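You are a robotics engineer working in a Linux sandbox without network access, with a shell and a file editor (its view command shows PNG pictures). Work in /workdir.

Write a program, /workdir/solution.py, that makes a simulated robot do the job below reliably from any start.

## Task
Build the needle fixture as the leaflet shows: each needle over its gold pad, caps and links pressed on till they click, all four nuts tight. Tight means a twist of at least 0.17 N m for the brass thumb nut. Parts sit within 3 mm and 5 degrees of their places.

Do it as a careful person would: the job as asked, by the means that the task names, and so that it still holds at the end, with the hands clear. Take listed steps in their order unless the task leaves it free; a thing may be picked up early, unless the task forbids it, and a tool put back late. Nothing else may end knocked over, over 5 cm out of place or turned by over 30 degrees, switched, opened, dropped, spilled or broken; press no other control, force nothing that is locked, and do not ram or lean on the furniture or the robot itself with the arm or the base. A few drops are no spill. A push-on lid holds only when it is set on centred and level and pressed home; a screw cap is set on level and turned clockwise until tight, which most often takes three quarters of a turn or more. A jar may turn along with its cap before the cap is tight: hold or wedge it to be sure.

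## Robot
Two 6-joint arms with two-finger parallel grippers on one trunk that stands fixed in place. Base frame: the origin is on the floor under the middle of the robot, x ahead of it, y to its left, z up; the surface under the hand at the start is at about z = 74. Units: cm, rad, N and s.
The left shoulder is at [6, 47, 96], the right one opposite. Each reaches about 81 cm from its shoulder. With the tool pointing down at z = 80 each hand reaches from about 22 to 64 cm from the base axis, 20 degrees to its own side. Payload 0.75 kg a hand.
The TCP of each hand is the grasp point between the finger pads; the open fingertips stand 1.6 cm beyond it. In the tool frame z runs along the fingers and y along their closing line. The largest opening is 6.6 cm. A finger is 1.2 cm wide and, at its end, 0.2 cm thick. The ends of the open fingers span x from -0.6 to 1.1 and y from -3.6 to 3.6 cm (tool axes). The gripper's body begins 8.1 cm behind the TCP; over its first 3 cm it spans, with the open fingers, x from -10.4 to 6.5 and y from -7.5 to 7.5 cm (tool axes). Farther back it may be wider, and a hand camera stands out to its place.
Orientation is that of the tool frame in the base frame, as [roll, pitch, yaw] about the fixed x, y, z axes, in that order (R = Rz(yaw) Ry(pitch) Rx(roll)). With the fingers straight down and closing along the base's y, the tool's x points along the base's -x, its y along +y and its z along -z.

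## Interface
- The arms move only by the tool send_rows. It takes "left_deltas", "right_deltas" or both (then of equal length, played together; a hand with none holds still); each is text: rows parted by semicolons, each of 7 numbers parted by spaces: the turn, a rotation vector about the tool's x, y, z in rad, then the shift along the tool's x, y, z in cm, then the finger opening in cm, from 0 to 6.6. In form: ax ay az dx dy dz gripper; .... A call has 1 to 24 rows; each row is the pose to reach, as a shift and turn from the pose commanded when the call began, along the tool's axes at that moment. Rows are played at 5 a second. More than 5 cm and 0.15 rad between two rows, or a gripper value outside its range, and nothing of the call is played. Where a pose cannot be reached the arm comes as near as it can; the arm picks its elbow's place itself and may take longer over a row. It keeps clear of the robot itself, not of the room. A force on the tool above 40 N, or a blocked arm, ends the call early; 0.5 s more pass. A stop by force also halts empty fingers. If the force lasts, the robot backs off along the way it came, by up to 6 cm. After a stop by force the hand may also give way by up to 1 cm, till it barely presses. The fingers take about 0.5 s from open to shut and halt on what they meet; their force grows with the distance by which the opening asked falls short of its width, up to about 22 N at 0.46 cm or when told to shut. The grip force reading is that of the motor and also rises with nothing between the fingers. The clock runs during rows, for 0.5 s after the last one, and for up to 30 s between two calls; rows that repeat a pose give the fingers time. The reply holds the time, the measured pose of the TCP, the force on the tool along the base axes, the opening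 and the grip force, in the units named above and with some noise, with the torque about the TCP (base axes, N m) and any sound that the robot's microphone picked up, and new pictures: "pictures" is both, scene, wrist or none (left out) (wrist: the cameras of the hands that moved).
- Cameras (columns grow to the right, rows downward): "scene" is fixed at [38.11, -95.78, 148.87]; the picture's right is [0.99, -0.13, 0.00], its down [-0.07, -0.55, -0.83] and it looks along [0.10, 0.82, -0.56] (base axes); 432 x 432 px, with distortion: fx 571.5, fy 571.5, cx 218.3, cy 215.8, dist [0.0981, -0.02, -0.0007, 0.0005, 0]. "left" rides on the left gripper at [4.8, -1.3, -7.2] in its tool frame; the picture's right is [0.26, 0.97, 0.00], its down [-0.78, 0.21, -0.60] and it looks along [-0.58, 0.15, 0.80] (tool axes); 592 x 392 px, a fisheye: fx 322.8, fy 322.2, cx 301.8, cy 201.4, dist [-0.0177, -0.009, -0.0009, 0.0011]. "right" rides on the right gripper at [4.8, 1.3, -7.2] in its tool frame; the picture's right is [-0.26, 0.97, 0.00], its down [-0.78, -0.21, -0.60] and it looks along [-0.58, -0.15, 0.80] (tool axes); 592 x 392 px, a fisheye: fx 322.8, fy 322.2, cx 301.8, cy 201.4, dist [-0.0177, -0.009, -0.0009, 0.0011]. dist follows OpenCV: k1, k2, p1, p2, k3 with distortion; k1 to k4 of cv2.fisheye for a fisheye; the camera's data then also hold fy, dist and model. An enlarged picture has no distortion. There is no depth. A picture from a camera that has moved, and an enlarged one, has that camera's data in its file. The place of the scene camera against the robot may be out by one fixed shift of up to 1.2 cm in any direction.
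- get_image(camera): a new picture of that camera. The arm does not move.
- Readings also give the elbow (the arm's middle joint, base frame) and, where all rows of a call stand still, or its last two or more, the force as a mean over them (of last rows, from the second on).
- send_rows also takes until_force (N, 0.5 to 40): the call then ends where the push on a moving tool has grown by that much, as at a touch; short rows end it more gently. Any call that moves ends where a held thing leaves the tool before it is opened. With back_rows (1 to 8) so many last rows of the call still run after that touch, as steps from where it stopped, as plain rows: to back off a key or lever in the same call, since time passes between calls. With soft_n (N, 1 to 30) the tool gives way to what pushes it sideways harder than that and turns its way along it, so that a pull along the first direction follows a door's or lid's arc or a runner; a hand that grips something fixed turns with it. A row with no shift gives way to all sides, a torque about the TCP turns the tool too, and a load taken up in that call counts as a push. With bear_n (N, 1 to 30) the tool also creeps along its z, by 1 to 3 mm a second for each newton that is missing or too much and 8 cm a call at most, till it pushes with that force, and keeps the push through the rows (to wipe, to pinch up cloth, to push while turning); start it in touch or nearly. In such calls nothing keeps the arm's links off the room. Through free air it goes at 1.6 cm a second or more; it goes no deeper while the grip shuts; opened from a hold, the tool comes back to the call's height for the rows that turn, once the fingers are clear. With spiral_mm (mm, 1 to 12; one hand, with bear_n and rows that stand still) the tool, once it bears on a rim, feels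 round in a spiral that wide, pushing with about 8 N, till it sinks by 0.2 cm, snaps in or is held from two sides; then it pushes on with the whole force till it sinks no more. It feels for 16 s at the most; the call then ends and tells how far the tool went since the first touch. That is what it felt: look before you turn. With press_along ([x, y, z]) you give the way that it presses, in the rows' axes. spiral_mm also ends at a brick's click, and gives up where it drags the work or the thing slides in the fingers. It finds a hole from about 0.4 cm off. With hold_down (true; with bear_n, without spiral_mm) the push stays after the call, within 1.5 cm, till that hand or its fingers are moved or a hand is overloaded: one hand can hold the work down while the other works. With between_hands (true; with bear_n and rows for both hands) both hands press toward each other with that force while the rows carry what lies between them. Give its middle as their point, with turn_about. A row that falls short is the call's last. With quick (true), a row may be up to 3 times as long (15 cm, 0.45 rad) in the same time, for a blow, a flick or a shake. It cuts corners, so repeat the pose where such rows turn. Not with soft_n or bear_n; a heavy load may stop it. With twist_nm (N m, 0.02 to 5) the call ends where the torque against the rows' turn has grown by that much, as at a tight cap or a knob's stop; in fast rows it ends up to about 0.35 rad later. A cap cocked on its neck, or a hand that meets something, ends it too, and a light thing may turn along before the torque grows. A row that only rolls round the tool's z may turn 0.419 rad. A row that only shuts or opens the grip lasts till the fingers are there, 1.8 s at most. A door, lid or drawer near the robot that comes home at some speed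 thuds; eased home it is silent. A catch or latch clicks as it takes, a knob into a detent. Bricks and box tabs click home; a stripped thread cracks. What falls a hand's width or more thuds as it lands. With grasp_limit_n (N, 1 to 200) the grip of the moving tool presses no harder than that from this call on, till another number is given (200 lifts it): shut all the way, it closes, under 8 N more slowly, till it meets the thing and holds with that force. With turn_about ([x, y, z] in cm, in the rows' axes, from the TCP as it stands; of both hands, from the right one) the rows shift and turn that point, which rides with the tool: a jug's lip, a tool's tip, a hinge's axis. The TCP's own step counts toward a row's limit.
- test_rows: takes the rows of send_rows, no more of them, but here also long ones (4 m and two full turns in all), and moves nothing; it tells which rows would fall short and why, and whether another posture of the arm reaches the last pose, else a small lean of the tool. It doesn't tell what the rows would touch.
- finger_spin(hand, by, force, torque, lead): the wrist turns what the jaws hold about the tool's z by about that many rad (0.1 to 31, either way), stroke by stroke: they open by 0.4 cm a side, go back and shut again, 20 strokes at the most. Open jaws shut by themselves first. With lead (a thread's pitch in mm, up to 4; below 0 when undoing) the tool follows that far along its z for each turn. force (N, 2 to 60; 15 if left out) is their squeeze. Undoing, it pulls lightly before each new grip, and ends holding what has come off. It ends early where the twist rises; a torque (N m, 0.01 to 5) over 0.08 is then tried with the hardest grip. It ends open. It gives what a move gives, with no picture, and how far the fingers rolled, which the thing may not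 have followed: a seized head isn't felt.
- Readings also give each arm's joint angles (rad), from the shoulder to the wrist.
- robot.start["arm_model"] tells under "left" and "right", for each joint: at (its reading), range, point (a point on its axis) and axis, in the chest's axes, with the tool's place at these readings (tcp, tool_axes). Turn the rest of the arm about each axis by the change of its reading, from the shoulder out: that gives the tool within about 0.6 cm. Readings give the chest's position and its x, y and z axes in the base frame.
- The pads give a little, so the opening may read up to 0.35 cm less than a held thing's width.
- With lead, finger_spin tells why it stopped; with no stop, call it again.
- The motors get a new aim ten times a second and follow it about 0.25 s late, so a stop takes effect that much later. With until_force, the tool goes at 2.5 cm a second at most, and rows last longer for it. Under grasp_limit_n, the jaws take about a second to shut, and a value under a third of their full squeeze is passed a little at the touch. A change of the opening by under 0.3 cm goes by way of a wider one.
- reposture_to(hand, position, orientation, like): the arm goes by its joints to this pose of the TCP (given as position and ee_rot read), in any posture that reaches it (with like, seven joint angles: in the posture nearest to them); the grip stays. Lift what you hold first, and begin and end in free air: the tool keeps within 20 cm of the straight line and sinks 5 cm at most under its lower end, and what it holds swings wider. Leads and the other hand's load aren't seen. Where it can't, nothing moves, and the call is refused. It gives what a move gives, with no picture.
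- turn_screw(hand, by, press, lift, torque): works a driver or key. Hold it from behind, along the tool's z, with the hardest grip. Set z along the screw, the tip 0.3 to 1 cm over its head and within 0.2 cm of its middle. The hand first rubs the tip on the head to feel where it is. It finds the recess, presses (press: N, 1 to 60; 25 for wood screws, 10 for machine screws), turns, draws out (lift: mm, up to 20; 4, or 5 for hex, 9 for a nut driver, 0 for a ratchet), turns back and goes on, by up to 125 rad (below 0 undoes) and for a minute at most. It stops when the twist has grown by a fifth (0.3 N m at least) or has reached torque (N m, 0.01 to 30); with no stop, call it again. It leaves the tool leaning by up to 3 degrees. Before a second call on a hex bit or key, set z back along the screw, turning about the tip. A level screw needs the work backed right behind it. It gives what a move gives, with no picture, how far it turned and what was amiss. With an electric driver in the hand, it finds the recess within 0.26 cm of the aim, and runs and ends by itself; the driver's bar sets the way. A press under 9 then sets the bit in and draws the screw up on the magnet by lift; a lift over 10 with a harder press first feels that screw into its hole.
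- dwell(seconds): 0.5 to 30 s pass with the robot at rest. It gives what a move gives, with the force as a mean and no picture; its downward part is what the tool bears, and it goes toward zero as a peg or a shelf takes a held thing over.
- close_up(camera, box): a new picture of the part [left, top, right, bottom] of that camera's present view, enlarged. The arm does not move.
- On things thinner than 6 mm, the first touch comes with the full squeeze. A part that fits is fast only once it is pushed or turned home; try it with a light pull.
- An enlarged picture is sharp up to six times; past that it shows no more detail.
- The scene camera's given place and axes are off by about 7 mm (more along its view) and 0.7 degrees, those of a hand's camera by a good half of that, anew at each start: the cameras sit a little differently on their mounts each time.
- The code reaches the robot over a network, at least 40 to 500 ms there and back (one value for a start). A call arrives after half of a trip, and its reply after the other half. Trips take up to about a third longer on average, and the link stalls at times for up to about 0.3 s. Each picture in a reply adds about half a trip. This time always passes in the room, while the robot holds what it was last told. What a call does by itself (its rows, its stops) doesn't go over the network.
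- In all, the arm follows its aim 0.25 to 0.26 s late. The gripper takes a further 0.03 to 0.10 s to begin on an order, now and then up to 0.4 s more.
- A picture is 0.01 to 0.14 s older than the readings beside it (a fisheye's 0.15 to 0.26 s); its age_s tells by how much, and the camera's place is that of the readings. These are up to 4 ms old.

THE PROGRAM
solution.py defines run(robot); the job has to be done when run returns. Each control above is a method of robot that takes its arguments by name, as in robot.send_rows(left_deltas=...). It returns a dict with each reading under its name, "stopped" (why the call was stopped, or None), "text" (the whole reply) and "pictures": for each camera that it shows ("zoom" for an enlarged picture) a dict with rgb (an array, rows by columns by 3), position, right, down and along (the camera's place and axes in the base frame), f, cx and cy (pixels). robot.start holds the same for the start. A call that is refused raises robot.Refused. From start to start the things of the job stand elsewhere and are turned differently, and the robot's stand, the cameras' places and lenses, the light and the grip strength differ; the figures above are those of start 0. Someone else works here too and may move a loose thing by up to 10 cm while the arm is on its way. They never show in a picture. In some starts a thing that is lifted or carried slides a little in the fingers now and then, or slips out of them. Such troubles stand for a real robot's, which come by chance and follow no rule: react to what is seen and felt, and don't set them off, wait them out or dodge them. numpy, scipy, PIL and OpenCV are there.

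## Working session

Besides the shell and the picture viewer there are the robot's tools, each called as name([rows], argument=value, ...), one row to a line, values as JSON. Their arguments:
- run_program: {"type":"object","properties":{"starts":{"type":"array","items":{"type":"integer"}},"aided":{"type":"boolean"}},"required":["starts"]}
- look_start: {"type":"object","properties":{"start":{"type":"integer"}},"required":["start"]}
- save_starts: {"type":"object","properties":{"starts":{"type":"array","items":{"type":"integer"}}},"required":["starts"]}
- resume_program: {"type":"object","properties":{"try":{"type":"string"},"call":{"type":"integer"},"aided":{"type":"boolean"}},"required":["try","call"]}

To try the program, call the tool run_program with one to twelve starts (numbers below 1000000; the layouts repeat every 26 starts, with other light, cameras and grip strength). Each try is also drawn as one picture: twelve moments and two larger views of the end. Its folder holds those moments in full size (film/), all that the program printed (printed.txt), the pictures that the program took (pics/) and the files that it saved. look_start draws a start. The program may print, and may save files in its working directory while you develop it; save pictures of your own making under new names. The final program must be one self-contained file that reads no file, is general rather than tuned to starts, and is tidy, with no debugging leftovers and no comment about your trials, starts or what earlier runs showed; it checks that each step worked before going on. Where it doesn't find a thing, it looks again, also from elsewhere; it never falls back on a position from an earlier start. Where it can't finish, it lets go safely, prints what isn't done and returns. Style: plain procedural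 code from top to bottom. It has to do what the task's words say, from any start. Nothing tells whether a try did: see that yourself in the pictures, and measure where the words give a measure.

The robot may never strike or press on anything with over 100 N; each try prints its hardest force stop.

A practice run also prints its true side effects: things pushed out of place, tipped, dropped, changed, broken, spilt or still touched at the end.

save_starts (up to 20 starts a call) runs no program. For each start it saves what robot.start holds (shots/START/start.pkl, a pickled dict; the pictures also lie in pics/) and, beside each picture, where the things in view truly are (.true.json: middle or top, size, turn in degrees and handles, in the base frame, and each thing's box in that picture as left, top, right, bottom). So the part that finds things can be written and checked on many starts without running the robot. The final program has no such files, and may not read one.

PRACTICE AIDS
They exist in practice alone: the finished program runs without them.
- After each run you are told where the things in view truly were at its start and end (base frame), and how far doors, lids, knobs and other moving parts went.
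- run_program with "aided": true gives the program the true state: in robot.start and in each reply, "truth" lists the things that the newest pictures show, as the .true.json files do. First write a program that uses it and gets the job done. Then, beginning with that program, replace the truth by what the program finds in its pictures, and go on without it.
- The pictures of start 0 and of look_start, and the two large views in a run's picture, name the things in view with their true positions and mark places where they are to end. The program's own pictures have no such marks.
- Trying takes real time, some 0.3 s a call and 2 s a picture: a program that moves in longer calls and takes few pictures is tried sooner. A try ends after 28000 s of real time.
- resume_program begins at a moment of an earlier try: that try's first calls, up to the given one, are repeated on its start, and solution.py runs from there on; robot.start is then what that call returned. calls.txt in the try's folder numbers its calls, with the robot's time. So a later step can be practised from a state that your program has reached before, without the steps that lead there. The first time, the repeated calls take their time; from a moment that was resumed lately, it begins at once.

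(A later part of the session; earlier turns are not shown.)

```bash
cd /workdir; cat src/00_head* src/03_parts* src/04_steps* src/10_geom* src/20_arm*
```

```text
"""Builds the needle fixture.  Lengths are in cm and angles in rad."""
from functools import cache
from itertools import product

import cv2
import numpy as np
from numpy.linalg import inv
from scipy import fft
from scipy.spatial import cKDTree
from scipy.spatial.transform import Rotation

# The arms.
JOINTS = [0, 1, 3, 4, 5, 6]
OPEN = 6.6
TIP_IN_TOOL = (0.3, 0.0, 1.6)
LAG_LOW = np.array([-2.5, -0.66, -13.0, -3.0, -4.0, -2.5]) / 1000
LAG_HIGH = np.array([2.5, -0.1, -3.0, 3.0, 3.0, 2.5]) / 1000
STIFFNESS = 28500
ERROR_SPREAD = np.array([0.015, 0.01, 0.02, 0.05, 0.05, 0.05, 0.7, 0.7, 0.7, 0.006, 0.006, 0.006,
                         0.7, 0.7, 0.4, 0.006, 0.006, 0.003, 0.004, 0.006, 0.006])
ARM_NOISE = np.repeat([0.02, 0.001], 3)
# One finger, from the middle of its tip's inner edge: its outline, and solids that hold it.
FINGER_OUTLINE = [[0.495, 0.018, 0.018], [-0.495, 0.0, -0.018], [0.486, 0.175, 0.049],
                  [1.123, 1.51, -3.1], [-1.601, 0.307, -3.1]]
FINGER_HULLS = [
    [[0.5, 0, 0], [-0.5, 0, 0], [0.5, 0.18, 0.05], [-0.5, 0.18, 0.05], [1.35, 0.4, -4.2], [1.35, 2.0, -4.2],
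     [-2.0, 0.4, -4.2], [-2.0, 2.0, -4.2]],
    [[1.5, 0.4, -4.2], [1.5, 3.0, -4.2], [-2.0, 0.4, -4.2], [-2.0, 3.0, -4.2], [2.0, 0.4, -7.5], [2.0, 3.0, -7.5],
     [-3.0, 0.6, -7.5], [-3.0, 3.0, -7.5]],
]
# Points on the gripper's body and its camera.
HAND_BODY = [[x, y * side, z] for side in (-1, 1) for x, y, z in (
    (-10.4, 2, -11), (-7, 2, -9.7), (-3, 7.5, -9.7), (2.5, 7.5, -9.7), (0, 4, -9.0), (6.5, 2.8, -8.5), (3.5, 2.8, -7.3),
    (0, 7.5, -12.7))]

# The pictures: the least slope of an edge, and the merits from which a part is likely and sure.
EDGE_SLOPE = 0.6
LIKELY = 0.52
SURE = 0.66

# The bench and the base.
TABLE = 74.0
PLATE_TOP = TABLE + 1.1
PLATE_HALF = np.array([7.5, 10.0])
CARRY = TABLE + 10
OWN_STAND = 24.0
# Distance, angle ahead of the fingers, lean, turn and roll of the views that measure an arm.
CALIBRATION_VIEWS = [(34, 0.55, 0.1, 0.0, 0.0), (28, 0.5, 0.15, -0.6, 0.2), (25, 0.3, 0.5, -0.3, -0.2),
                     (30, 0.15, 0.6, 0.2, 0.1), (26, 0.5, 0.1, 0.5, -0.2), (38, 0.75, -0.1, 0.2, 0.0),
                     (25, 0.6, 0.0, -0.1, 0.0), (30, 0.4, 0.3, 0.4, 0.0), (30, 0.4, 0.3, -0.4, 0.0),
                     (34, 0.3, 0.5, 0.0, 0.0)]
# Places round the base over which the table is searched.
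SURVEY = [(-6, 14), (8, 14), (8, 27), (-6, 27), (-20, 27), (-20, 14),
          (-20, 0), (-20, -14), (-20, -27), (-6, -27), (8, -27), (8, -14), (-6, -14)]
# The map of the table: its corner, its size in cells, and the heights at which it tells what is solid.
MAP_LOW = np.array([18.0, -62.0])
MAP_SIZE = (280, 496)
CELL = 0.25
LEVELS = np.arange(1.0, 15.0)

# The parts.  A solid is (x, y, bottom, top, radius) or (x, y, bottom, top, half along x, half along y);
# a mark is an outline on one: (x, y, z, radius) or (x, y, z, half along x, half along y).
# "period" is the turn about z after which a part looks the same; "rests" are (roll, pitch, height) as it may lie.
QUARTER = np.pi / 2
SHAPES = {
    "nest": {"colour": "blue", "count": 1, "period": np.pi, "rests": [(0, 0, 0)],
             "solids": [(0, 0, 0, 1.24, 4.75, 2.83), (5.6, 0, 0, 1.24, 0.935), (-5.6, 0, 0, 1.24, 0.935)],
             "marks": [(0, 0, 1.24, 4.35, 2.5), (5.6, 0, 1.24, 0.33), (-5.6, 0, 1.24, 0.33)]},
    "board": {"colour": "red", "count": 1, "period": 2 * np.pi, "rests": [(0, 0, 0)],
              "solids": [(0, 0, 0, 0.16, 4.3, 2.39), (0, -0.9, 0.16, 1.64, 1.09, 0.735)],
              "marks": [(x, 1.6, 0.17, 0.295) for x in (-3, -1, 1, 3)]},
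    "cap": {"colour": "white", "count": 2, "period": 0, "rests": [(0, 0, 0), (0, 1.05, 0), (0, np.pi, 0)],
            "solids": [(0, 0, 0, 0.25, 1.6), (0, 0, 0.25, 1.68, 0.785)], "marks": []},
    "pillar": {"colour": "steel", "count": 4, "period": 0, "rests": [(0, 0, 0), (0, QUARTER, 0)],
               "solids": [(0, 0, 0.07, 2.33, 0.79), (0, 0, 0, 2.4, 0.72)], "marks": [(0, 0, 2.4, 0.37), (0, 0, 0, 0.37)]},
    "nut": {"colour": "brass", "count": 4, "period": 0, "rests": [(0, 0, 0), (0, QUARTER, 0), (0, np.pi, 0)],
            "solids": [(0, 0, 0.82, 1.85, 1.19), (0, 0, 0, 0.82, 0.82)],
            "marks": [(0, 0, 1.93, 1.07), (0, 0, 1.93, 0.335), (0, 0, 0, 0.335)]},
}
for COLOUR in ("red", "black"):
    SHAPES[COLOUR + " link"] = {
        "colour": COLOUR, "count": 1, "period": np.pi, "rests": [(0, 0, 0), (QUARTER, 0, 0), (np.pi, 0, 0)], "marks": [],
        "solids": [(0, 0, 1.13, 3.07, 1.47, 0.53), (0.95, 0, 0, 1.13, 0.15), (-0.95, 0, 0, 1.13, 0.15)]}
for COLOUR, LENGTH in (("red", 8.1), ("yellow", 7.02), ("green", 7.02), ("black", 8.1)):
    SHAPES[COLOUR + " arm"] = {
        "colour": COLOUR, "count": 1, "period": 2 * np.pi,
        "rests": [(0, -0.16, 0), (0, 0, 0.9), (QUARTER, 0.07, 0), (0, -0.55, 0)],
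        "solids": [(0, 0, 0, 0.89, 0.895), ((LENGTH + 0.85) / 2, 0, 0.02, 0.86, (LENGTH - 0.85) / 2, 0.285),
                   (LENGTH - 0.28, 0, -1.19, 0.02, 0.05)],
        "marks": [(0, 0, 0.89, 0.34), (0, 0, 0, 0.34)]}
# Ranges of log(red / green), log(blue / green) and log(brightness) for each colour.
COLOURS = {
    "red": [(0.4, 3), (-0.15, 0.6), (3, 6)], "yellow": [(-0.05, 0.35), (-2, -0.3), (3.5, 6)],
    "brass": [(-0.05, 0.4), (-2, -0.25), (3.5, 6)], "green": [(-2, -0.35), (-0.8, -0.08), (3, 6)],
    "blue": [(-0.7, -0.2), (0.1, 0.7), (4.4, 6)], "black": [(-0.25, 0.1), (-0.1, 0.3), (0, 4.7)],
    "white": [(-0.15, 0.08), (-0.08, 0.15), (5.0, 6)], "steel": [(-0.25, 0.1), (-0.1, 0.3), (4.0, 6)],
}
RANDOM = np.random.default_rng(0)

# The base, in its own axes, from the top of its plate.
STUDS = [(5.2, y) for y in (7.2, 2.4, -2.4, -7.2)]
PINS = [(-3, y) for y in (5.6, -5.6)]
SOCKETS = [(-6.2, y) for y in (8.75, 6.85, -6.85, -8.75)]
ARM_YAWS = [np.arctan2(pad - y, -1.4 - x) for (x, y), pad in zip(STUDS, (3, 1, -1, -3))]
BASE = {"solids": [(0, 0, -1.1, 0, *PLATE_HALF)] + [(*at, 0, 4.0, 0.3) for at in STUDS] + [(*at, 0, 2.2, 0.3) for at in PINS]
        + [(*at, 0, 1.15, 0.55) for at in SOCKETS]
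        + [(x + 3 * np.cos(yaw), y + 3 * np.sin(yaw), 0, 3.25, 0.75) for (x, y), yaw in zip(STUDS, ARM_YAWS)]}
# The leaflet's steps: a part, its x, y, z and yaw on the base, and how far over that it first touches.
STEPS = ([("nest", (-3, 0, 0, QUARTER), 2.2), ("board", (-3, 0, 1.0, -QUARTER), 0.25)]
         + [("cap", (*at, 1.24, 0), 1.0) for at in PINS]
         + [("red link", (-6.2, 7.8, 0, QUARTER), 1.15), ("black link", (-6.2, -7.8, 0, QUARTER), 1.15)]
         + [("pillar", (*at, 0, 0), 4.0) for at in STUDS]
         + [(colour + " arm", (*at, 2.4, yaw), 1.6)
            for colour, at, yaw in zip(("red", "yellow", "green", "black"), STUDS, ARM_YAWS)]
         + [("nut", (*at, 3.3, 0), 0.7) for at in STUDS])
SNAPS = ("cap", "red link", "black link")
NUT_TWIST = 0.26

# Ways to hold a part: where the pads touch, where the fingertips then are (across and past that), the widths along
# y and z there, the hand's headings, its largest lean, its rolls, and a cost; from 5 on the part can't be fitted so.
ROUND = np.arange(24) * np.pi / 12
ALONG = np.array([0, np.pi])
GRIPS = {
    "nest": [((x, 0, 0.75), (0, 0.45), (5.66, 0), ALONG, 0.8, [0], abs(x) / 4) for x in (0, -2.4, 2.4)],
    "board": [((0, -0.9, 1.1), (0, 0.5), (1.47, 0), ALONG, 0.9, [0], 0),
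              ((0, -0.9, 1.1), (0, 0.5), (2.18, 0), ALONG + QUARTER, 0.9, [0], 0.5)],
    "cap": [((0, 0, 1.15), (0, 0.45), (1.57, 0), ROUND, 0.9, [0], 0)],
    "pillar": [((0, 0, 1.7), (0, 0.6), (1.58, 0), ROUND, 2.5, [0], 0)],
    "nut": [((0, 0, 1.3), (0.33, 1.0), (2.38, 0), ROUND, 0, [0], 0), ((0, 0, 1.35), (0, 0.6), (2.38, 0), ROUND, 3.2, [0], 5)],
    "link": [((0, 0, 2.4), (0, 0.5), (1.08, 0), ALONG, 0.9, [0], 0),
             ((0, 0, 2.2), (0, 0.4), (2.98, 0), ALONG + QUARTER, 3.2, [0], 1)],
    "arm": [((0, 0, 0.55), (0, 0.3), (1.79, 0), np.pi + np.array([0, -0.4, 0.4]), 0.9, [0], 0),
            ((0, 0, 0.55), (0, 0.3), (1.79, 0), [0, -0.4, 0.4], 0.9, [0], 5)]
    + [((x, 0, 0.44), (0, 0.3), (0.57, 0.84), ALONG, 0.9, np.arange(-15, 17) * np.pi / 16, 5) for x in (2.2, 4.5)],
    "socket": [((0, 0, 0.7), (0, 0.4), (1.1, 0), ROUND, 0.9, [0], 0)],
}
# How a held part may have moved: its slide along the fingers, the spread of x, y, z, pitch and swivel, and a doubt.
SLIDES = [(0.0, (0.12, 0.04, 0.0, 0.0, 0.05), 0.0), (0.1, (0.15, 0.04, 0.25, 0.0, 0.05), 0.05),
          (0.6, (0.2, 0.04, 0.25, 0.0, 0.05), 0.06), (0.1, (0.25, 0.04, 0.25, 0.12, 0.15), 0.09)]


# ---------------------------------------------------------------- geometry

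def rot(vector):
    return cv2.Rodrigues(np.asarray(vector, float))[0]


def rot_z(angle):
    return rot([0, 0, angle])


def rot_vector(R):
    return Rotation.from_matrix(R).as_rotvec()


def frame(p=(0, 0, 0), R=None):
    T = np.eye(4)
    T[:3, 3] = p
    if R is not None:
        T[:3, :3] = R
    return T


def flat_frame(x, y, z, yaw=0.0):
    return frame((x, y, z), rot_z(yaw))


def step_frame(x):
    """The frame that shifts by x[:3] and turns by x[3:6]."""
    return frame(x[:3], rot(x[3:6]))


def frame_step(T):
    return np.r_[T[:3, 3], rot_vector(T[:3, :3])]


def shifted(T, shift):
    return frame(T[:3, 3] + shift, T[:3, :3])


def raised(T, height):
    return shifted(T, np.array([0, 0, height]))


def apply(T, points):
    return np.asarray(points, float) @ T[:3, :3].T + T[:3, 3]


def yaw_of(T):
    return np.arctan2(T[1, 0], T[0, 0])


def lean_of(T):
    return np.arccos(np.clip(T[2, 2], -1, 1))


def wrap(angle):
    return (angle + np.pi) % (2 * np.pi) - np.pi


def squared_up(R):
    u, _, v = np.linalg.svd(np.asarray(R, float))
    return u @ v


def blend(A, B, t):
    turn = rot_vector(A[:3, :3].T @ B[:3, :3])
    return frame(A[:3, 3] + t * (B[:3, 3] - A[:3, 3]), A[:3, :3] @ rot(t * turn))


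def hand_frame(tip, yaw=0.0, lean=0.0):
    """Fingertips at tip, pointing down and leaning forward along the heading yaw."""
    return frame(tip, rot_z(yaw) @ rot([0, -lean, 0]) @ np.diag([-1.0, 1.0, -1.0]))


def solve(residual, x, scale, rounds=4, step=1e-5):
    """Least squares on residual(x) = (misses, priors), trusting misses over scale less; gives x and its information."""
    x = np.array(x, float)
    for _ in range(rounds):
        misses, priors = residual(x)
        r = np.r_[misses, priors]
        weight = np.r_[1 / np.sqrt(1 + (misses / scale) ** 2), np.ones(len(priors))]
        J = np.array([(np.concatenate(residual(x + step * e)) - r) * weight / step for e in np.eye(len(x))]).T
        x = x - np.linalg.lstsq(J, r * weight, rcond=None)[0]
    return x, J.T @ J


# ---------------------------------------------------------------- arm model

def new_arm(robot, side):
    start = robot.start
    model = start["arm_model"][side]
    chest = np.array(start["chest position"], float)
    axes = np.array(model["axis"], float)[JOINTS]
    tool = frame(np.array(model["tcp"]) + chest, squared_up(np.transpose(model["tool_axes"])))
    picture = start["pictures"][side]
    arm = {
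        "side": side, "sign": 1 if side == "left" else -1,
        "zero": np.array(model["at"])[JOINTS], "range": np.array(model["range"])[JOINTS],
        "points": np.array(model["point"])[JOINTS] + chest,
        "axes": axes / np.linalg.norm(axes, axis=1, keepdims=True),
        "tool": tool, "aim": tool, "q": np.array(model["at"])[JOINTS], "grip": OPEN,
        "lens": {key: picture[key] for key in ("f", "fy", "cx", "cy", "dist", "model")},
        "size": picture["rgb"].shape[1::-1],
        "mounts": [inv(tool) @ picture_frame(picture)],
        "errors": np.zeros(len(ERROR_SPREAD)), "sights": [],
        "width": OPEN, "held": None, "adrift": True, "clicked": False,
    }
    arm["mount"] = arm["mounts"][0]
    arm["tip"] = inv(arm["mount"]) @ frame(TIP_IN_TOOL)
    return arm


def picture_frame(picture):
    axes = np.transpose([picture["right"], picture["down"], picture["along"]])
    return frame(picture["position"], squared_up(axes))


def forward(arm, q):
    """The tool's frame as the motors read it, and its Jacobian."""
    R, t = np.eye(3), np.zeros(3)
    axes, points = np.empty((6, 3)), np.empty((6, 3))
    for j, turn in enumerate(q - arm["zero"]):
        axis, point = arm["axes"][j], arm["points"][j]
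        axes[j], points[j] = R @ axis, R @ point + t
        Q = rot(axis * turn)
        t, R = t + R @ (point - Q @ point), R @ Q
    T = frame(t, R) @ arm["tool"]
    return T, np.r_[np.cross(axes, T[:3, 3] - points).T, axes.T]


def true_camera(arm, q, errors=None):
    """The camera's true frame: joint offsets, sag, the camera's mount and the arm's foot."""
    e = arm["errors"] if errors is None else errors
    T, J = forward(arm, q + e[:6])
    sag = J @ (np.r_[0, e[17:21], 0] * J[2] / 30)
    T = frame(T[:3, 3] + sag[:3], rot(sag[3:]) @ T[:3, :3])
    lean = rot([e[15], e[16], 0])
    shoulder = arm["points"][1]
    return frame(shoulder - lean @ shoulder + e[12:15], lean) @ T @ step_frame(e[6:12]) @ arm["mount"]


def true_tip(arm, q=None):
    """The frame midway between the fingertips, with the tool's axes."""
    return true_camera(arm, arm["q"] if q is None else q) @ arm["tip"]


def rough_joints(arm, tips):
    """Joint readings, elbow up, for any number of fingertip frames, from the lengths of the links."""
    e = arm["errors"]
    tools = tips @ inv(step_frame(e[6:12]) @ arm["mount"] @ arm["tip"])
    shoulder, elbow, wrist = arm["points"][[1, 2, 4]]
    upper, fore, hand = np.linalg.norm([elbow - shoulder, wrist - elbow, arm["tool"][:3, 3] - wrist], axis=1)
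    x, y, z = np.moveaxis(tools[..., :3, 3] - tools[..., :3, 2] * hand - shoulder - e[12:15], -1, 0)
    span = np.sqrt(x * x + y * y + z * z)
    bend = np.arccos(np.clip((span ** 2 - upper ** 2 - fore ** 2) / (2 * upper * fore), -1, 1))
    tilt = np.arccos(z / span) - np.arctan2(fore * np.sin(bend), upper + fore * np.cos(bend))
    offset = np.arccos((elbow - shoulder)[2] / upper) - arm["zero"][1]
    heading = np.arctan2(y, x)
    side = np.stack([-np.sin(heading), np.cos(heading), 0 * x], axis=-1)
    sine = np.sin(tilt + bend)
    along = np.stack([sine * np.cos(heading), sine * np.sin(heading), np.cos(tilt + bend)], axis=-1)
    along, side, up = [(v[..., None] * tools[..., :3, :3]).sum(axis=-2) for v in (along, side, np.cross(along, side))]
    return np.stack([heading * arm["axes"][0, 2], tilt - offset, bend + offset,
                     arm["sign"] * np.arctan2(-side[..., 2], -up[..., 2]), np.arccos(np.clip(along[..., 2], -1, 1)),
                     arm["sign"] * np.arctan2(-along[..., 1], -along[..., 0])], axis=-1) - e[:6]


def read_joints(arm, T, q):
    """Joint angles near q at which the motors read the tool frame T."""
    for _ in range(3):
        T0, J = forward(arm, q)
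        q = q + np.linalg.solve(J, np.r_[T[:3, 3] - T0[:3, 3], rot_vector(T[:3, :3] @ T0[:3, :3].T)])
    return q


def joints_for(arm, tip, near=None):
    """Joint readings that truly put the fingertips at the frame tip, or None."""
    q = rough_joints(arm, tip) if near is None else near
    for _ in range(12 if margin_of(arm, q) > -0.3 else 0):
        T = true_tip(arm, q)
        tool, J = forward(arm, q)
        turn = rot_vector(tip[:3, :3] @ T[:3, :3].T)
        shift = tip[:3, 3] - T[:3, 3] - np.cross(turn, T[:3, 3] - tool[:3, 3])
        change = np.linalg.lstsq(J, np.r_[shift, turn], rcond=None)[0]
        q = q + change * min(1.0, 0.3 / (np.abs(change).max() + 1e-9))
        if np.abs(change).max() < 1e-4:
            return q
    return None


def margin_of(arm, q):
    """How far the joints are from their stops and from a straight elbow or wrist, in rad."""
    if q is None:
        return -1.0
    low = np.maximum(arm["range"][:, 0] + 0.08, [-9, -9, 0.55, -1.9, 0.3, -9])
    high = np.minimum(arm["range"][:, 1] - [0, 0.01, 0, 0, 0.05, 0.08], [9, 9, 9, 1.9, 9, 9])
    return np.minimum(q - low, high - q).min(axis=-1)


# ---------------------------------------------------------------- moving

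def take_reply(arm, reply):
    side = arm["side"]
    tool = frame(reply[side + "_position"], Rotation.from_euler("xyz", reply[side + "_ee_rot"]).as_matrix())
    q = np.array(reply[side + "_joint angles"])[JOINTS]
    T, J = forward(arm, q)
    miss = np.r_[tool[:3, 3] - T[:3, 3], rot_vector(tool[:3, :3] @ T[:3, :3].T), np.zeros(6)]
    weight = np.repeat([100, 1500, 1000, 1000], 3)
    arm["q"] = q + np.linalg.lstsq(np.r_[J, np.eye(6)] * weight[:, None], miss * weight, rcond=None)[0]
    arm["width"] = reply[side + "_grip_width"]
    arm["clicked"] |= "snap" in reply["text"] or "click" in reply["text"]
    arm["reply"] = reply  #D
    if reply["stopped"]:
        arm.update(aim=tool, adrift=True)


def lead(arm, q, way):
    """The command that makes the joints pass q against friction; way runs from -1 to 1 for each."""
    lag = (LAG_LOW + LAG_HIGH) / 2 + way * (LAG_HIGH - LAG_LOW) / 2
    lag[1] *= abs(forward(arm, q)[1][2, 1])
    return q + lag


def send(robot, arm, steps, grips, **options):
    """Sends rows of a shift and a turn each; gives the reason if the call stopped early."""
    rows = [np.r_[step[3:].round(3), step[:3].round(2), round(float(grip), 2)] for step, grip in zip(steps, grips)]
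    text = ";".join(" ".join("%.3f" % value for value in row) for row in rows)
    reply = robot.send_rows(**{arm["side"] + "_deltas": text}, pictures="none", **options)
    arm["aim"] = arm["aim"] @ frame(rows[-1][3:6], rot(rows[-1][:3]))
    arm["grip"] = rows[-1][6]
    take_reply(arm, reply)
    return reply["stopped"]


def play(robot, arm, commands, grip=None):
    """Sends joint commands, with more rows before the first if that is far off."""
    poses = [forward(arm, q)[0] for q in commands]
    gap = frame_step(inv(arm["aim"]) @ poses[0])
    count = int(max(np.linalg.norm(gap[:3]) / 4.5, np.linalg.norm(gap[3:]) / 0.14)) + 1
    poses = [blend(arm["aim"], poses[0], i / count) for i in range(1, count)] + poses
    for first in range(0, len(poses), 24):
        steps = [frame_step(inv(arm["aim"]) @ pose) for pose in poses[first:first + 24]]
        stopped = send(robot, arm, steps, [arm["grip"] if grip is None else grip] * len(steps))
        if stopped:
            raise RuntimeError(stopped)


def take_command(robot, arm, q):
    """Commands a pose outright, so that the rows that follow start from a known one."""
    T = forward(arm, lead(arm, q, 0))[0]
    angles = Rotation.from_matrix(T[:3, :3]).as_euler("xyz")
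    reply = robot.reposture_to(hand=arm["side"], position=T[:3, 3].tolist(), orientation=angles.tolist(),
                               like=np.insert(q, 2, 0).tolist())
    arm.update(aim=T, adrift=False)
    take_reply(arm, reply)


def commands_along(arm, path, stride, swing=0.13):
    """Rows through the joint path, no longer than stride (cm) and swing (rad)."""
    out = []
    for a, b in zip(path, path[1:]):
        frames = [forward(arm, a + (b - a) * t)[0] for t in np.linspace(0, 1, 5)]
        steps = np.array([frame_step(inv(A) @ B) for A, B in zip(frames, frames[1:])])
        shift, turn = np.linalg.norm(steps[:, :3], axis=1).max(), np.linalg.norm(steps[:, 3:], axis=1).max()
        count = int(np.ceil(max(4 * shift / stride, 4 * turn / swing, 1e-6)))
        way = np.clip((b - a) / 0.002, -1, 1)
        out += [lead(arm, a + (b - a) * (i + 1) / count, way) for i in range(count)]
    return out


def follow(robot, arm, path, stride=4.0, grip=None):
    """Moves from where the arm is through the joint path, and eases off at its end."""
    commands = commands_along(arm, [arm["q"]] + list(path), stride)
    eased = (commands[-1] + lead(arm, path[-1], 0)) / 2
    play(robot, arm, commands + [commands[-1], eased], grip)
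```

```bash
cd /workdir; cat src/70_carry* src/75_fit*
```

```text
# ---------------------------------------------------------------- taking and setting down

def backed(tip, distance):
    return tip @ frame((0, 0, -distance))


def miss_of(arm, tip):
    return (tip - true_tip(arm))[:3, 3]


def set_grip(robot, arm, opening):
    """Opens or shuts the fingers gently, with the arm at rest."""
    for _ in range(3):
        near = max(opening, arm["width"] - 2.4, 0.0)
        grips = np.linspace(arm["width"], near, int(abs(near - arm["width"]) / 0.6) + 2)[1:].tolist() + [opening]
        if not send(robot, arm, np.zeros((len(grips), 6)), np.clip(grips, 0, OPEN)):
            return
    raise RuntimeError("the fingers were stopped")


def vantage(arm, tip, back, shift):
    """A place behind tip from which the camera sees what lies there."""
    places = [tip @ frame((share * shift, 0, -back)) for share in (1, 0.5, 0)]
    return next((place for place in places if margin_of(arm, joints_for(arm, place)) > -0.05), places[-1])


def holding(arm):
    return arm["held"] is not None and arm["width"] > max(0.15, arm["held"]["grip"]["width"] - 0.7)


def held_part(arm):
    return dict(arm["held"], pose=true_tip(arm) @ arm["held"]["pose"])


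def between_pads(grip, pose):
    """The pose nearest to this one that a part can have between the shut fingers."""
    nominal = inv(grip["frame"])[:3, :3]
    axes = np.array([[0, 1, 0], nominal @ grip["swivel"]])
    pitch, swivel = axes * (rot_vector(pose[:3, :3] @ nominal.T) @ np.linalg.pinv(axes))[:, None]
    touch = np.clip(apply(pose, grip["touch"]), [-9, -0.12, -9], [9, 0.12, 9])
    return frame(touch, rot(pitch) @ rot(swivel) @ nominal) @ frame(-grip["touch"])


def close_on(robot, arm, tip, grip):
    """Comes down along the fingers to tip and shuts them; backs off and tells if that went wrong."""
    glide(robot, arm, backed(tip, 1.8), grip=grip["opening"])
    glide(robot, arm, shifted(tip, miss_of(arm, backed(tip, 1.8)) * [0.5, 0.5, 0]), 0.5)
    note("  at grip", (miss_of(arm, tip) @ tip[:3, :3]).round(2))  #D
    if miss_of(arm, tip) @ tip[:3, 2] < 0.45:
        set_grip(robot, arm, 0.0)
        note("  shut %.2f of %.2f" % (arm["width"], grip["width"]))  #D
        if max(0.15, grip["width"] - 0.55) < arm["width"] < grip["width"] + 0.35:
            return True
        set_grip(robot, arm, grip["opening"])
    glide(robot, arm, backed(true_tip(arm), 4.0))
    return False


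def let_go(robot, arm, opening):
    arm["held"] = None
    set_grip(robot, arm, opening)
    glide(robot, arm, backed(true_tip(arm), 3.0), 1.0)


def take(robot, bench, arm, part, grip):
    """Looks at a part from over it, grips it and lifts it."""
    kind, shape, planned = part["kind"], SHAPES[part["kind"]], part["pose"] @ grip["frame"]
    TAG[0] = "take " + kind  #D
    note("take", kind, arm["side"], place_of(part).round(1), "lean %.0f" % np.degrees(np.pi - lean_of(planned)), "w %.2f cost %.1f" % (grip["width"], grip["cost"]))  #D
    call_on(robot, bench, arm)
    behind = apply(inv(grip["frame"]), body_of(shape))[:, 0].max()
    move_over(robot, arm, vantage(arm, planned, 8.0, max(0.0, behind - 2.5)), OPEN)
    view = dict(look_at(robot, arm, part, 1.8), least=0.6)
    loose = "arm" in kind or over_plate(bench["plate"], place_of(part))
    guesses = [shifted(part["pose"], [x, y, 0]) for x, y in ((0, 0), (0.7, 0), (-0.7, 0), (0, 0.7), (0, -0.7))]
    pose = make_out([view], kind, guesses, 0.3, *((0.1, 0.02) if loose else ()))
    merit = merit_of([view], kind, pose)
    LOG[view["n"]]["fit"] = (kind, pose)  #D
    note("  seen #%d %.2f" % (view["n"], merit), (place_of(dict(part, pose=pose)) - place_of(part)).round(2), np.degrees(rot_vector(pose[:3, :3] @ part["pose"][:3, :3].T)).round(1))  #D
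    if merit < LIKELY - 0.04:
        lose(bench, part)
        raise RuntimeError("the %s isn't where it was" % kind)
    part["pose"] = pose
    tip = off_table((pose @ grip["frame"])[None], np.array([grip["width"]]))[0][0]
    glide(robot, arm, backed(tip, 6.0))
    if not close_on(robot, arm, tip, grip):
        part["failed"] = part.get("failed", []) + [tip]
        if len(part["failed"]) % 2 == 0:
            lose(bench, part)
        raise RuntimeError("the fingers didn't get hold of the %s" % kind)
    held = between_pads(grip, inv(true_tip(arm)) @ pose)
    held[1, 3] -= apply(held, grip["touch"])[1]
    arm["held"] = {"kind": kind, "pose": held, "grip": grip}
    bench["parts"] = others_than(bench, part)
    glide(robot, arm, raised(true_tip(arm), 2.5), 1.0)
    if not holding(arm):
        raise RuntimeError("the %s slipped out" % kind)


def check_held(arm, view):
    """Measures where the held part sits in the fingers, and whether it has slid; gives the share of its edges that show."""
    if not holding(arm):
        raise RuntimeError("the %s slipped out" % arm["held"]["kind"])
    shape, before, grip = SHAPES[arm["held"]["kind"]], arm["held"]["pose"], arm["held"]["grip"]
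    own = dict(seen_from(view, inv(arm["tip"])), least=0.25)
    cuts = cuts_around([own], shape, before, 1.0, np.clip(110 / radius_of(shape), 20, 45))
    axes = np.array([[0, 1, 0], before[:3, :3] @ grip["swivel"]])
    motions = np.r_[np.eye(6)[:3], np.c_[np.cross(axes, before[:3, :3] @ (middle_of(shape) - grip["touch"])), axes]]
    fits = []
    for slide, spread, doubt in SLIDES:
        search = np.array(spread)[:, None] * motions
        rough = hunt(cuts, shape, shifted(before, [0, 0, slide]), search)
        pose = between_pads(grip, fit(cuts, shape, rough, rough, 2 * search))
        fits.append((rate(cuts, shape, pose)[0] - doubt, pose))
    share, pose = max(fits, key=lambda item: item[0])
    LOG[view["n"]]["fit"] = (arm["held"]["kind"], view["frame"] @ arm["tip"] @ pose)  #D
    note("  in hand #%d" % view["n"], np.array([f[0] for f in fits]).round(2), "w %.2f" % arm["width"], np.r_[(apply(pose, grip["touch"]) - apply(inv(grip["frame"]), grip["touch"])).round(2), np.degrees(rot_vector(pose[:3, :3] @ grip["frame"][:3, :3])).round(1)])  #D
    if share > 0.35:
        arm["held"]["pose"] = pose
    return share


def set_down(robot, bench, arm):
    """Sets what the arm holds on a free place of the table."""
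    kind, grip = arm["held"]["kind"], arm["held"]["grip"]
    TAG[0] = "put " + kind  #D
    cost, _, pose = best_put(bench, arm, held_part(arm), np.array([grip]), np.zeros(1))
    if pose is None:
        raise RuntimeError("no room to set the %s down" % kind)
    note("put", kind, pose[:3, 3].round(1), "lean %.0f cost %.1f" % (np.degrees(lean_of(pose)), cost))  #D
    move_over(robot, arm, raised(pose @ inv(arm["held"]["pose"]), 3.0))
    check_held(arm, look_at(robot, arm, held_part(arm), 1.0))
    tip = pose @ inv(arm["held"]["pose"])
    glide(robot, arm, raised(tip, -0.05), 0.5)
    note("  down", miss_of(arm, tip).round(2))  #D
    if miss_of(arm, tip)[2] < -0.8:
        bench["reserved"] = bench["reserved"] | (heights(shapes_of([held_part(arm)])) > 0)
        raise RuntimeError("something lies where the %s was to go" % kind)
    part = {"kind": kind, "pose": shifted(pose, -miss_of(arm, tip) * [1, 1, 0])}
    bench["parts"].append(part)
    let_go(robot, arm, grip["opening"])
    if abs(grip["frame"][2, 1]) > 0.1 and "arm" in kind:
        part.update(inspect(robot, bench, part))
        note("  lies %.2f lean %.0f" % (part["merit"], np.degrees(lean_of(part["pose"]))))  #D


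def free_hands(robot, bench):
    """Sets down what a hand still holds, or notes where it was lost."""
    for arm in bench["arms"]:
        if arm["held"] and not holding(arm):
            set_grip(robot, arm, 0.0)
        if holding(arm):
            set_down(robot, bench, arm)
        elif arm["held"]:
            lose(bench, held_part(arm))
            arm["held"] = None


def relay(robot, bench, part):
    """Takes a part to a place from which it is easier to go on."""
    part = lying_on(bench, part) or part
    cost, arm, grip = relay_way(bench, part)
    note("relay cost %.1f" % cost)  #D
    if grip is None:
        lose(bench, part)
        raise RuntimeError("no way to move the %s" % part["kind"])
    take(robot, bench, arm, part, grip)
    set_down(robot, bench, arm)


# ---------------------------------------------------------------- fitting a part

def sight_base(robot, bench, arm, around):
    """A view of the base round a point, and the base's frame as that view shows it."""
    inward = (bench["plate"][:3, 3] - around) * [0.25, 0.25, 0]
    for radius, rough in ((6.0, False), (11.0, False), (11.0, True)):
        if not rough:
            view = look(robot, arm, np.r_[box_round(around, radius - 1.0), box_round(around + inward, radius)])
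        sight = sight_plate(view, bench["plate"], rough)
        if sight is not None:
            seen = view["frame"] @ inv(sight["frame"])
            note("  dots #%d %d" % (view["n"], sight["count"]), (apply(seen @ inv(bench["plate"]), around) - around).round(2), np.degrees(rot_vector(seen[:3, :3] @ bench["plate"][:3, :3].T)).round(1))  #D
            if lean_of(seen) < 0.06:
                bench["plate"] = bench["planned plate"] = flat_frame(seen[0, 3], seen[1, 3], PLATE_TOP, yaw_of(seen))
                return view, seen
    bench["base lost"] = True
    raise RuntimeError("the base isn't where it was")


def aim_at(robot, bench, arm, goal):
    """Sees the base and the held part in one picture; gives the fingertips' frame with the part at its goal."""
    view, seen = sight_base(robot, bench, arm, place_of(held_part(arm)))
    if check_held(arm, view) < 0.35:
        raise RuntimeError("the %s sits askew in the fingers" % arm["held"]["kind"])
    return seen @ goal @ inv(arm["held"]["pose"])


def settle(robot, arm, tip, offset):
    """Comes down on tip in stages, each making up for the miss of the last; gives the offset that it takes."""
    for _ in range(2):
        glide(robot, arm, raised(shifted(tip, offset), 1.0))
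        for height in (0.5, 0.0):
            glide(robot, arm, raised(shifted(tip, offset), height), 0.5)
            miss = miss_of(arm, tip) * [1, 1, 0]
            note("    settle", miss_of(arm, raised(tip, height)).round(2))  #D
            offset = np.clip(offset + 0.5 * miss, -0.4, 0.4)
        if np.linalg.norm(miss) < 0.1:
            break
    return offset


def wiggle(robot, arm, tip, size, turn):
    """Feels round tip in a spiral, pressing lightly."""
    path = []
    for t in np.linspace(0, 1, 21)[1:]:
        shift = size * np.sqrt(t) * np.array([np.cos(15 * t), np.sin(15 * t), 0]) * (t < 1)
        path.append(joints_for(arm, frame(tip[:3, 3] + shift, rot_z(turn * np.sin(3 * np.pi * t)) @ tip[:3, :3]), arm["q"]))
    follow(robot, arm, path)


def sink_to(robot, arm, tip, offset, height, feel):
    """Lowers the held part to a height over its goal, feeling round if asked; tells whether it got there."""
    glide(robot, arm, raised(shifted(tip, offset), height), 0.4)
    note("    sink to %.2f" % height, (-miss_of(arm, tip)).round(2), st(arm))  #D
    if -miss_of(arm, tip)[2] > height + 0.3 and feel:
        wiggle(robot, arm, raised(shifted(tip, offset), height), 0.3, 0.035 * (SHAPES[arm["held"]["kind"]]["period"] > 0))
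        note("    wiggled", (-miss_of(arm, tip)).round(2), st(arm))  #D
    return -miss_of(arm, tip)[2] < height + 0.3


def press(robot, arm, tip):
    """Presses straight down toward tip, harder and harder, till a click is heard."""
    for force in (8, 14, 19, 23, 27, 31):
        if not arm["clicked"]:
            q = joints_for(arm, shifted(tip, miss_of(arm, tip) * [0, 0, -1]), arm["q"])
            J = forward(arm, q)[1]
            way = np.sign(np.linalg.solve(J, [0, 0, -1, 0, 0, 0])) * [0, 1, 1, 0, 0, 0]
            play(robot, arm, [lead(arm, q, way) - J[2] * force / STIFFNESS] * 3)
            note("    press", force, (-miss_of(arm, tip)).round(2), st(arm))  #D
    play(robot, arm, [lead(arm, arm["q"], 0)] * 2)


def push_home(robot, arm, step, tip, offset, feel):
    """Takes the held part from over its place down into it; tells whether it went in."""
    kind, _, entry = step
    if kind == "nut":
        return sink_to(robot, arm, tip, offset, 0.45, False) or -miss_of(arm, tip)[2] < 0.9
    if kind == "board":
        sink_to(robot, arm, tip, offset, -0.2, False)
        wiggle(robot, arm, raised(shifted(tip, offset), -0.3), 0.45, 0.03)
        note("    wiggled", (-miss_of(arm, tip)).round(2), st(arm))  #D
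        return -miss_of(arm, tip)[2] < 0.2
    if not sink_to(robot, arm, tip, offset, entry - 0.6, feel):
        return False
    if kind in SNAPS:
        press(robot, arm, shifted(tip, miss_of(arm, tip) * [-0.5, -0.5, 0]))
        return True
    offset = (offset - miss_of(arm, tip) * [1, 1, 0]) / 2
    if "arm" in kind and not sink_to(robot, arm, tip, offset, 0.3, True):
        return False
    return sink_to(robot, arm, tip, offset, -0.05, True)


def insert(robot, bench, arm, step):
    """Puts the held part in its place, and leaves the fingers on it."""
    kind, goal, entry = step
    TAG[0] = "fit " + kind  #D
    costs = site_costs(bench, arm, step, np.array([arm["held"]["grip"]]), bench["plate"])[:, 0]
    if not np.isfinite(costs.min()):
        raise RuntimeError("the %s can't be fitted as it is held" % kind)
    goal = flat_frame(*goal) @ turns_of(kind)[costs.argmin()]
    move_over(robot, arm, lifted(bench["plate"] @ goal @ inv(arm["held"]["pose"])))
    tip, offset, pushes = aim_at(robot, bench, arm, goal), np.zeros(3), 0
    arm["clicked"] = False
    for attempt in range(6):
        offset = settle(robot, arm, raised(tip, entry + 0.45), offset)
        tip = aim_at(robot, bench, arm, goal)
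        note("  off", (-miss_of(arm, tip)).round(2))  #D
        if np.linalg.norm(miss_of(arm, tip)[:2]) < 0.12 + 0.03 * attempt:
            if push_home(robot, arm, step, tip, offset, pushes > 0):
                return tip
            pushes += 1
            glide(robot, arm, raised(true_tip(arm), entry + 1.0 + miss_of(arm, tip)[2]), 1.0)
    raise RuntimeError("the %s won't go in" % kind)


def roll_to(robot, arm, angle, grip, stride=0.41, **options):
    """Sets the grip, then rolls the wrist alone; gives the reason if that stopped early."""
    by = angle + arm["sign"] * arm["q"][5]
    count = int(abs(by) / stride) + 1
    steps = [np.r_[0, 0, 0, 0, 0, by * min(1, i / count)] for i in range(count + 2)]
    return send(robot, arm, steps, [grip] * len(steps), **options)


def grip_nut(robot, arm, point):
    """Brings the wrist's axis over a stud, the fingertips level with point, and shuts the fingers."""
    wrist = inv(step_frame(arm["errors"][6:12]) @ arm["mount"] @ arm["tip"])
    tip = hand_frame(point, yaw_of(true_tip(arm)) + np.pi) @ frame(wrist[:3, 2] * wrist[2, 3] / wrist[2, 2] - wrist[:3, 3])
    note("    regrip", (-miss_of(arm, tip)).round(2))  #D
    if np.linalg.norm(miss_of(arm, tip) * [1, 1, 0.7]) > 0.2:
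        glide(robot, arm, tip, 0.5)
        note("        ->", (-miss_of(arm, tip)).round(2))  #D
    play(robot, arm, [lead(arm, joints_for(arm, tip, arm["q"]), 0)] * 3, 0.0)
    return arm["width"] > 1.7


def screw_down(robot, arm, point):
    """Turns the nut in the fingers down stroke by stroke, the last one slowly; tells whether it came tight."""
    slow = False
    for _ in range(18):
        stopped = roll_to(robot, arm, 2.75, 0.0, *([0.1] if slow else []), twist_nm=NUT_TWIST if slow else 0.1)
        note("    stroke slow %d q5 %.2f z %.2f" % (slow, arm["q"][5], true_tip(arm)[2, 3] - point[2]), st(arm))  #D
        met = "torque" in (stopped or "")
        if slow and met:
            return True
        slow = met
        roll_to(robot, arm, 0.65 if slow else -2.75, 3.3)
        if not grip_nut(robot, arm, point):
            return False
    return False


def in_place(robot, bench, arm, step):
    """Looks from above whether a part sits where it belongs; one that is seen beside its place is loose again."""
    kind, goal, _ = step
    TAG[0] = "check " + kind  #D
    part = {"kind": kind, "pose": bench["plate"] @ flat_frame(*goal), "merit": 0.0}
    allowed = np.array([0.2, 0.14, 0.04]) + 0.03 * bench["refits"] if kind == "board" else np.array([0.25, 0.25, 0.06])
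    for lean, roll in ((0.0, 0.0), (0.25, 0.3)):
        view_from(robot, arm, place_of(part), 19, 0.3, lean, 0.0, roll)
        view, seen = sight_base(robot, bench, arm, place_of(part))
        view["least"] = 0.5
        pose = make_out([view], kind, [seen @ flat_frame(*goal)], 0.15, 0.2 * (not bench["placed"]["fast"]))
        off, merit = frame_step(inv(seen @ flat_frame(*goal)) @ pose), merit_of([view], kind, pose)
        LOG[view["n"]]["fit"] = (kind, pose)  #D
        note("  check #%d %.2f" % (view["n"], merit), off[:3].round(2), np.degrees(off[3:]).round(1), truth_of(robot, kind))  #D
        if merit > 0.4 and (np.abs(off[[0, 1, 5]]) < allowed).all():
            return True
        if merit > part["merit"]:
            part.update(pose=pose, merit=merit)
    if part["merit"] > LIKELY:
        bench["parts"].append(part)
    return False


def press_on_top(robot, bench, arm, step):
    """Presses on a part that stands in its place with the shut fingertips; tells whether it clicked."""
    kind, goal, _ = step
    top = apply(bench["plate"] @ flat_frame(*goal), [0, 0, body_of(SHAPES[kind])[:, 2].max()])
    tip = frame(top, bench["placed"]["tip"][:3, :3])
    move_over(robot, arm, raised(tip, 2.5), 0.0)
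    settle(robot, arm, raised(tip, 0.9), np.zeros(3))
    press(robot, arm, tip)
    glide(robot, arm, raised(true_tip(arm), 3.0))
    return arm["clicked"]


def tighten_again(robot, bench, arm, step):
    """Takes hold of a nut that stands on its stud and screws it down; tells whether it came tight."""
    stud = apply(bench["plate"] @ flat_frame(*step[1]), [0, 0, 0.5])
    move_over(robot, arm, raised(frame(stud, bench["placed"]["tip"][:3, :3]), 3.0), 3.6)
    try:
        return grip_nut(robot, arm, stud) and screw_down(robot, arm, stud)
    finally:
        let_go(robot, arm, 3.3)


def secure(robot, bench):
    """Checks the part last put in, and presses or screws it home if it isn't yet."""
    step = kind, goal, _ = STEPS[len(bench["fitted"])]
    placed = bench["placed"]
    arm = call_on(robot, bench, placed["arm"])
    if kind in SNAPS and arm["clicked"]:
        placed["fast"] = True
    elif not in_place(robot, bench, arm, step) or placed["tries"] == 3:
        bench.update(placed=None, refits=bench["refits"] + 1)
        raise RuntimeError("the %s isn't in place" % kind)
    if placed["fast"]:
        bench["fitted"].append({"kind": kind, "goal": flat_frame(*goal)})
        bench.update(placed=None, refits=0)
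        note("FITTED", kind)  #D
    else:
        placed["tries"] += 1
        placed["fast"] = (tighten_again if kind == "nut" else press_on_top)(robot, bench, arm, step)


def fit_next(robot, bench):
    """Takes the leaflet's next part and fits it, or brings it to where that can be done."""
    step = kind, _, _ = STEPS[len(bench["fitted"])]
    parts = [part for part in bench["parts"] if part["kind"] == kind]
    if not parts:
        if not search(robot, bench, kind):
            raise LookupError("no %s is to be found" % kind)
        return
    cost, arm, grip, part = min([direct_way(bench, part, step) + (part,) for part in parts], key=lambda way: way[0])
    note("direct %s %.1f" % (kind, cost))  #D
    if cost > 11 or lying_on(bench, part):
        relay(robot, bench, part)
        return
    take(robot, bench, arm, part, grip)
    tip = insert(robot, bench, arm, step)
    stud = apply(tip @ arm["held"]["pose"], [0, 0, 0.5])
    bench["last seen"][kind], arm["held"] = stud, None
    bench["placed"] = {"arm": arm, "tip": tip, "fast": kind not in SNAPS + ("nut",), "tries": 0}
    try:
        if kind == "nut":
            bench["placed"]["fast"] = screw_down(robot, arm, stud)
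    finally:
        let_go(robot, arm, min(grip["opening"], grip["width"] + 1.2))
```

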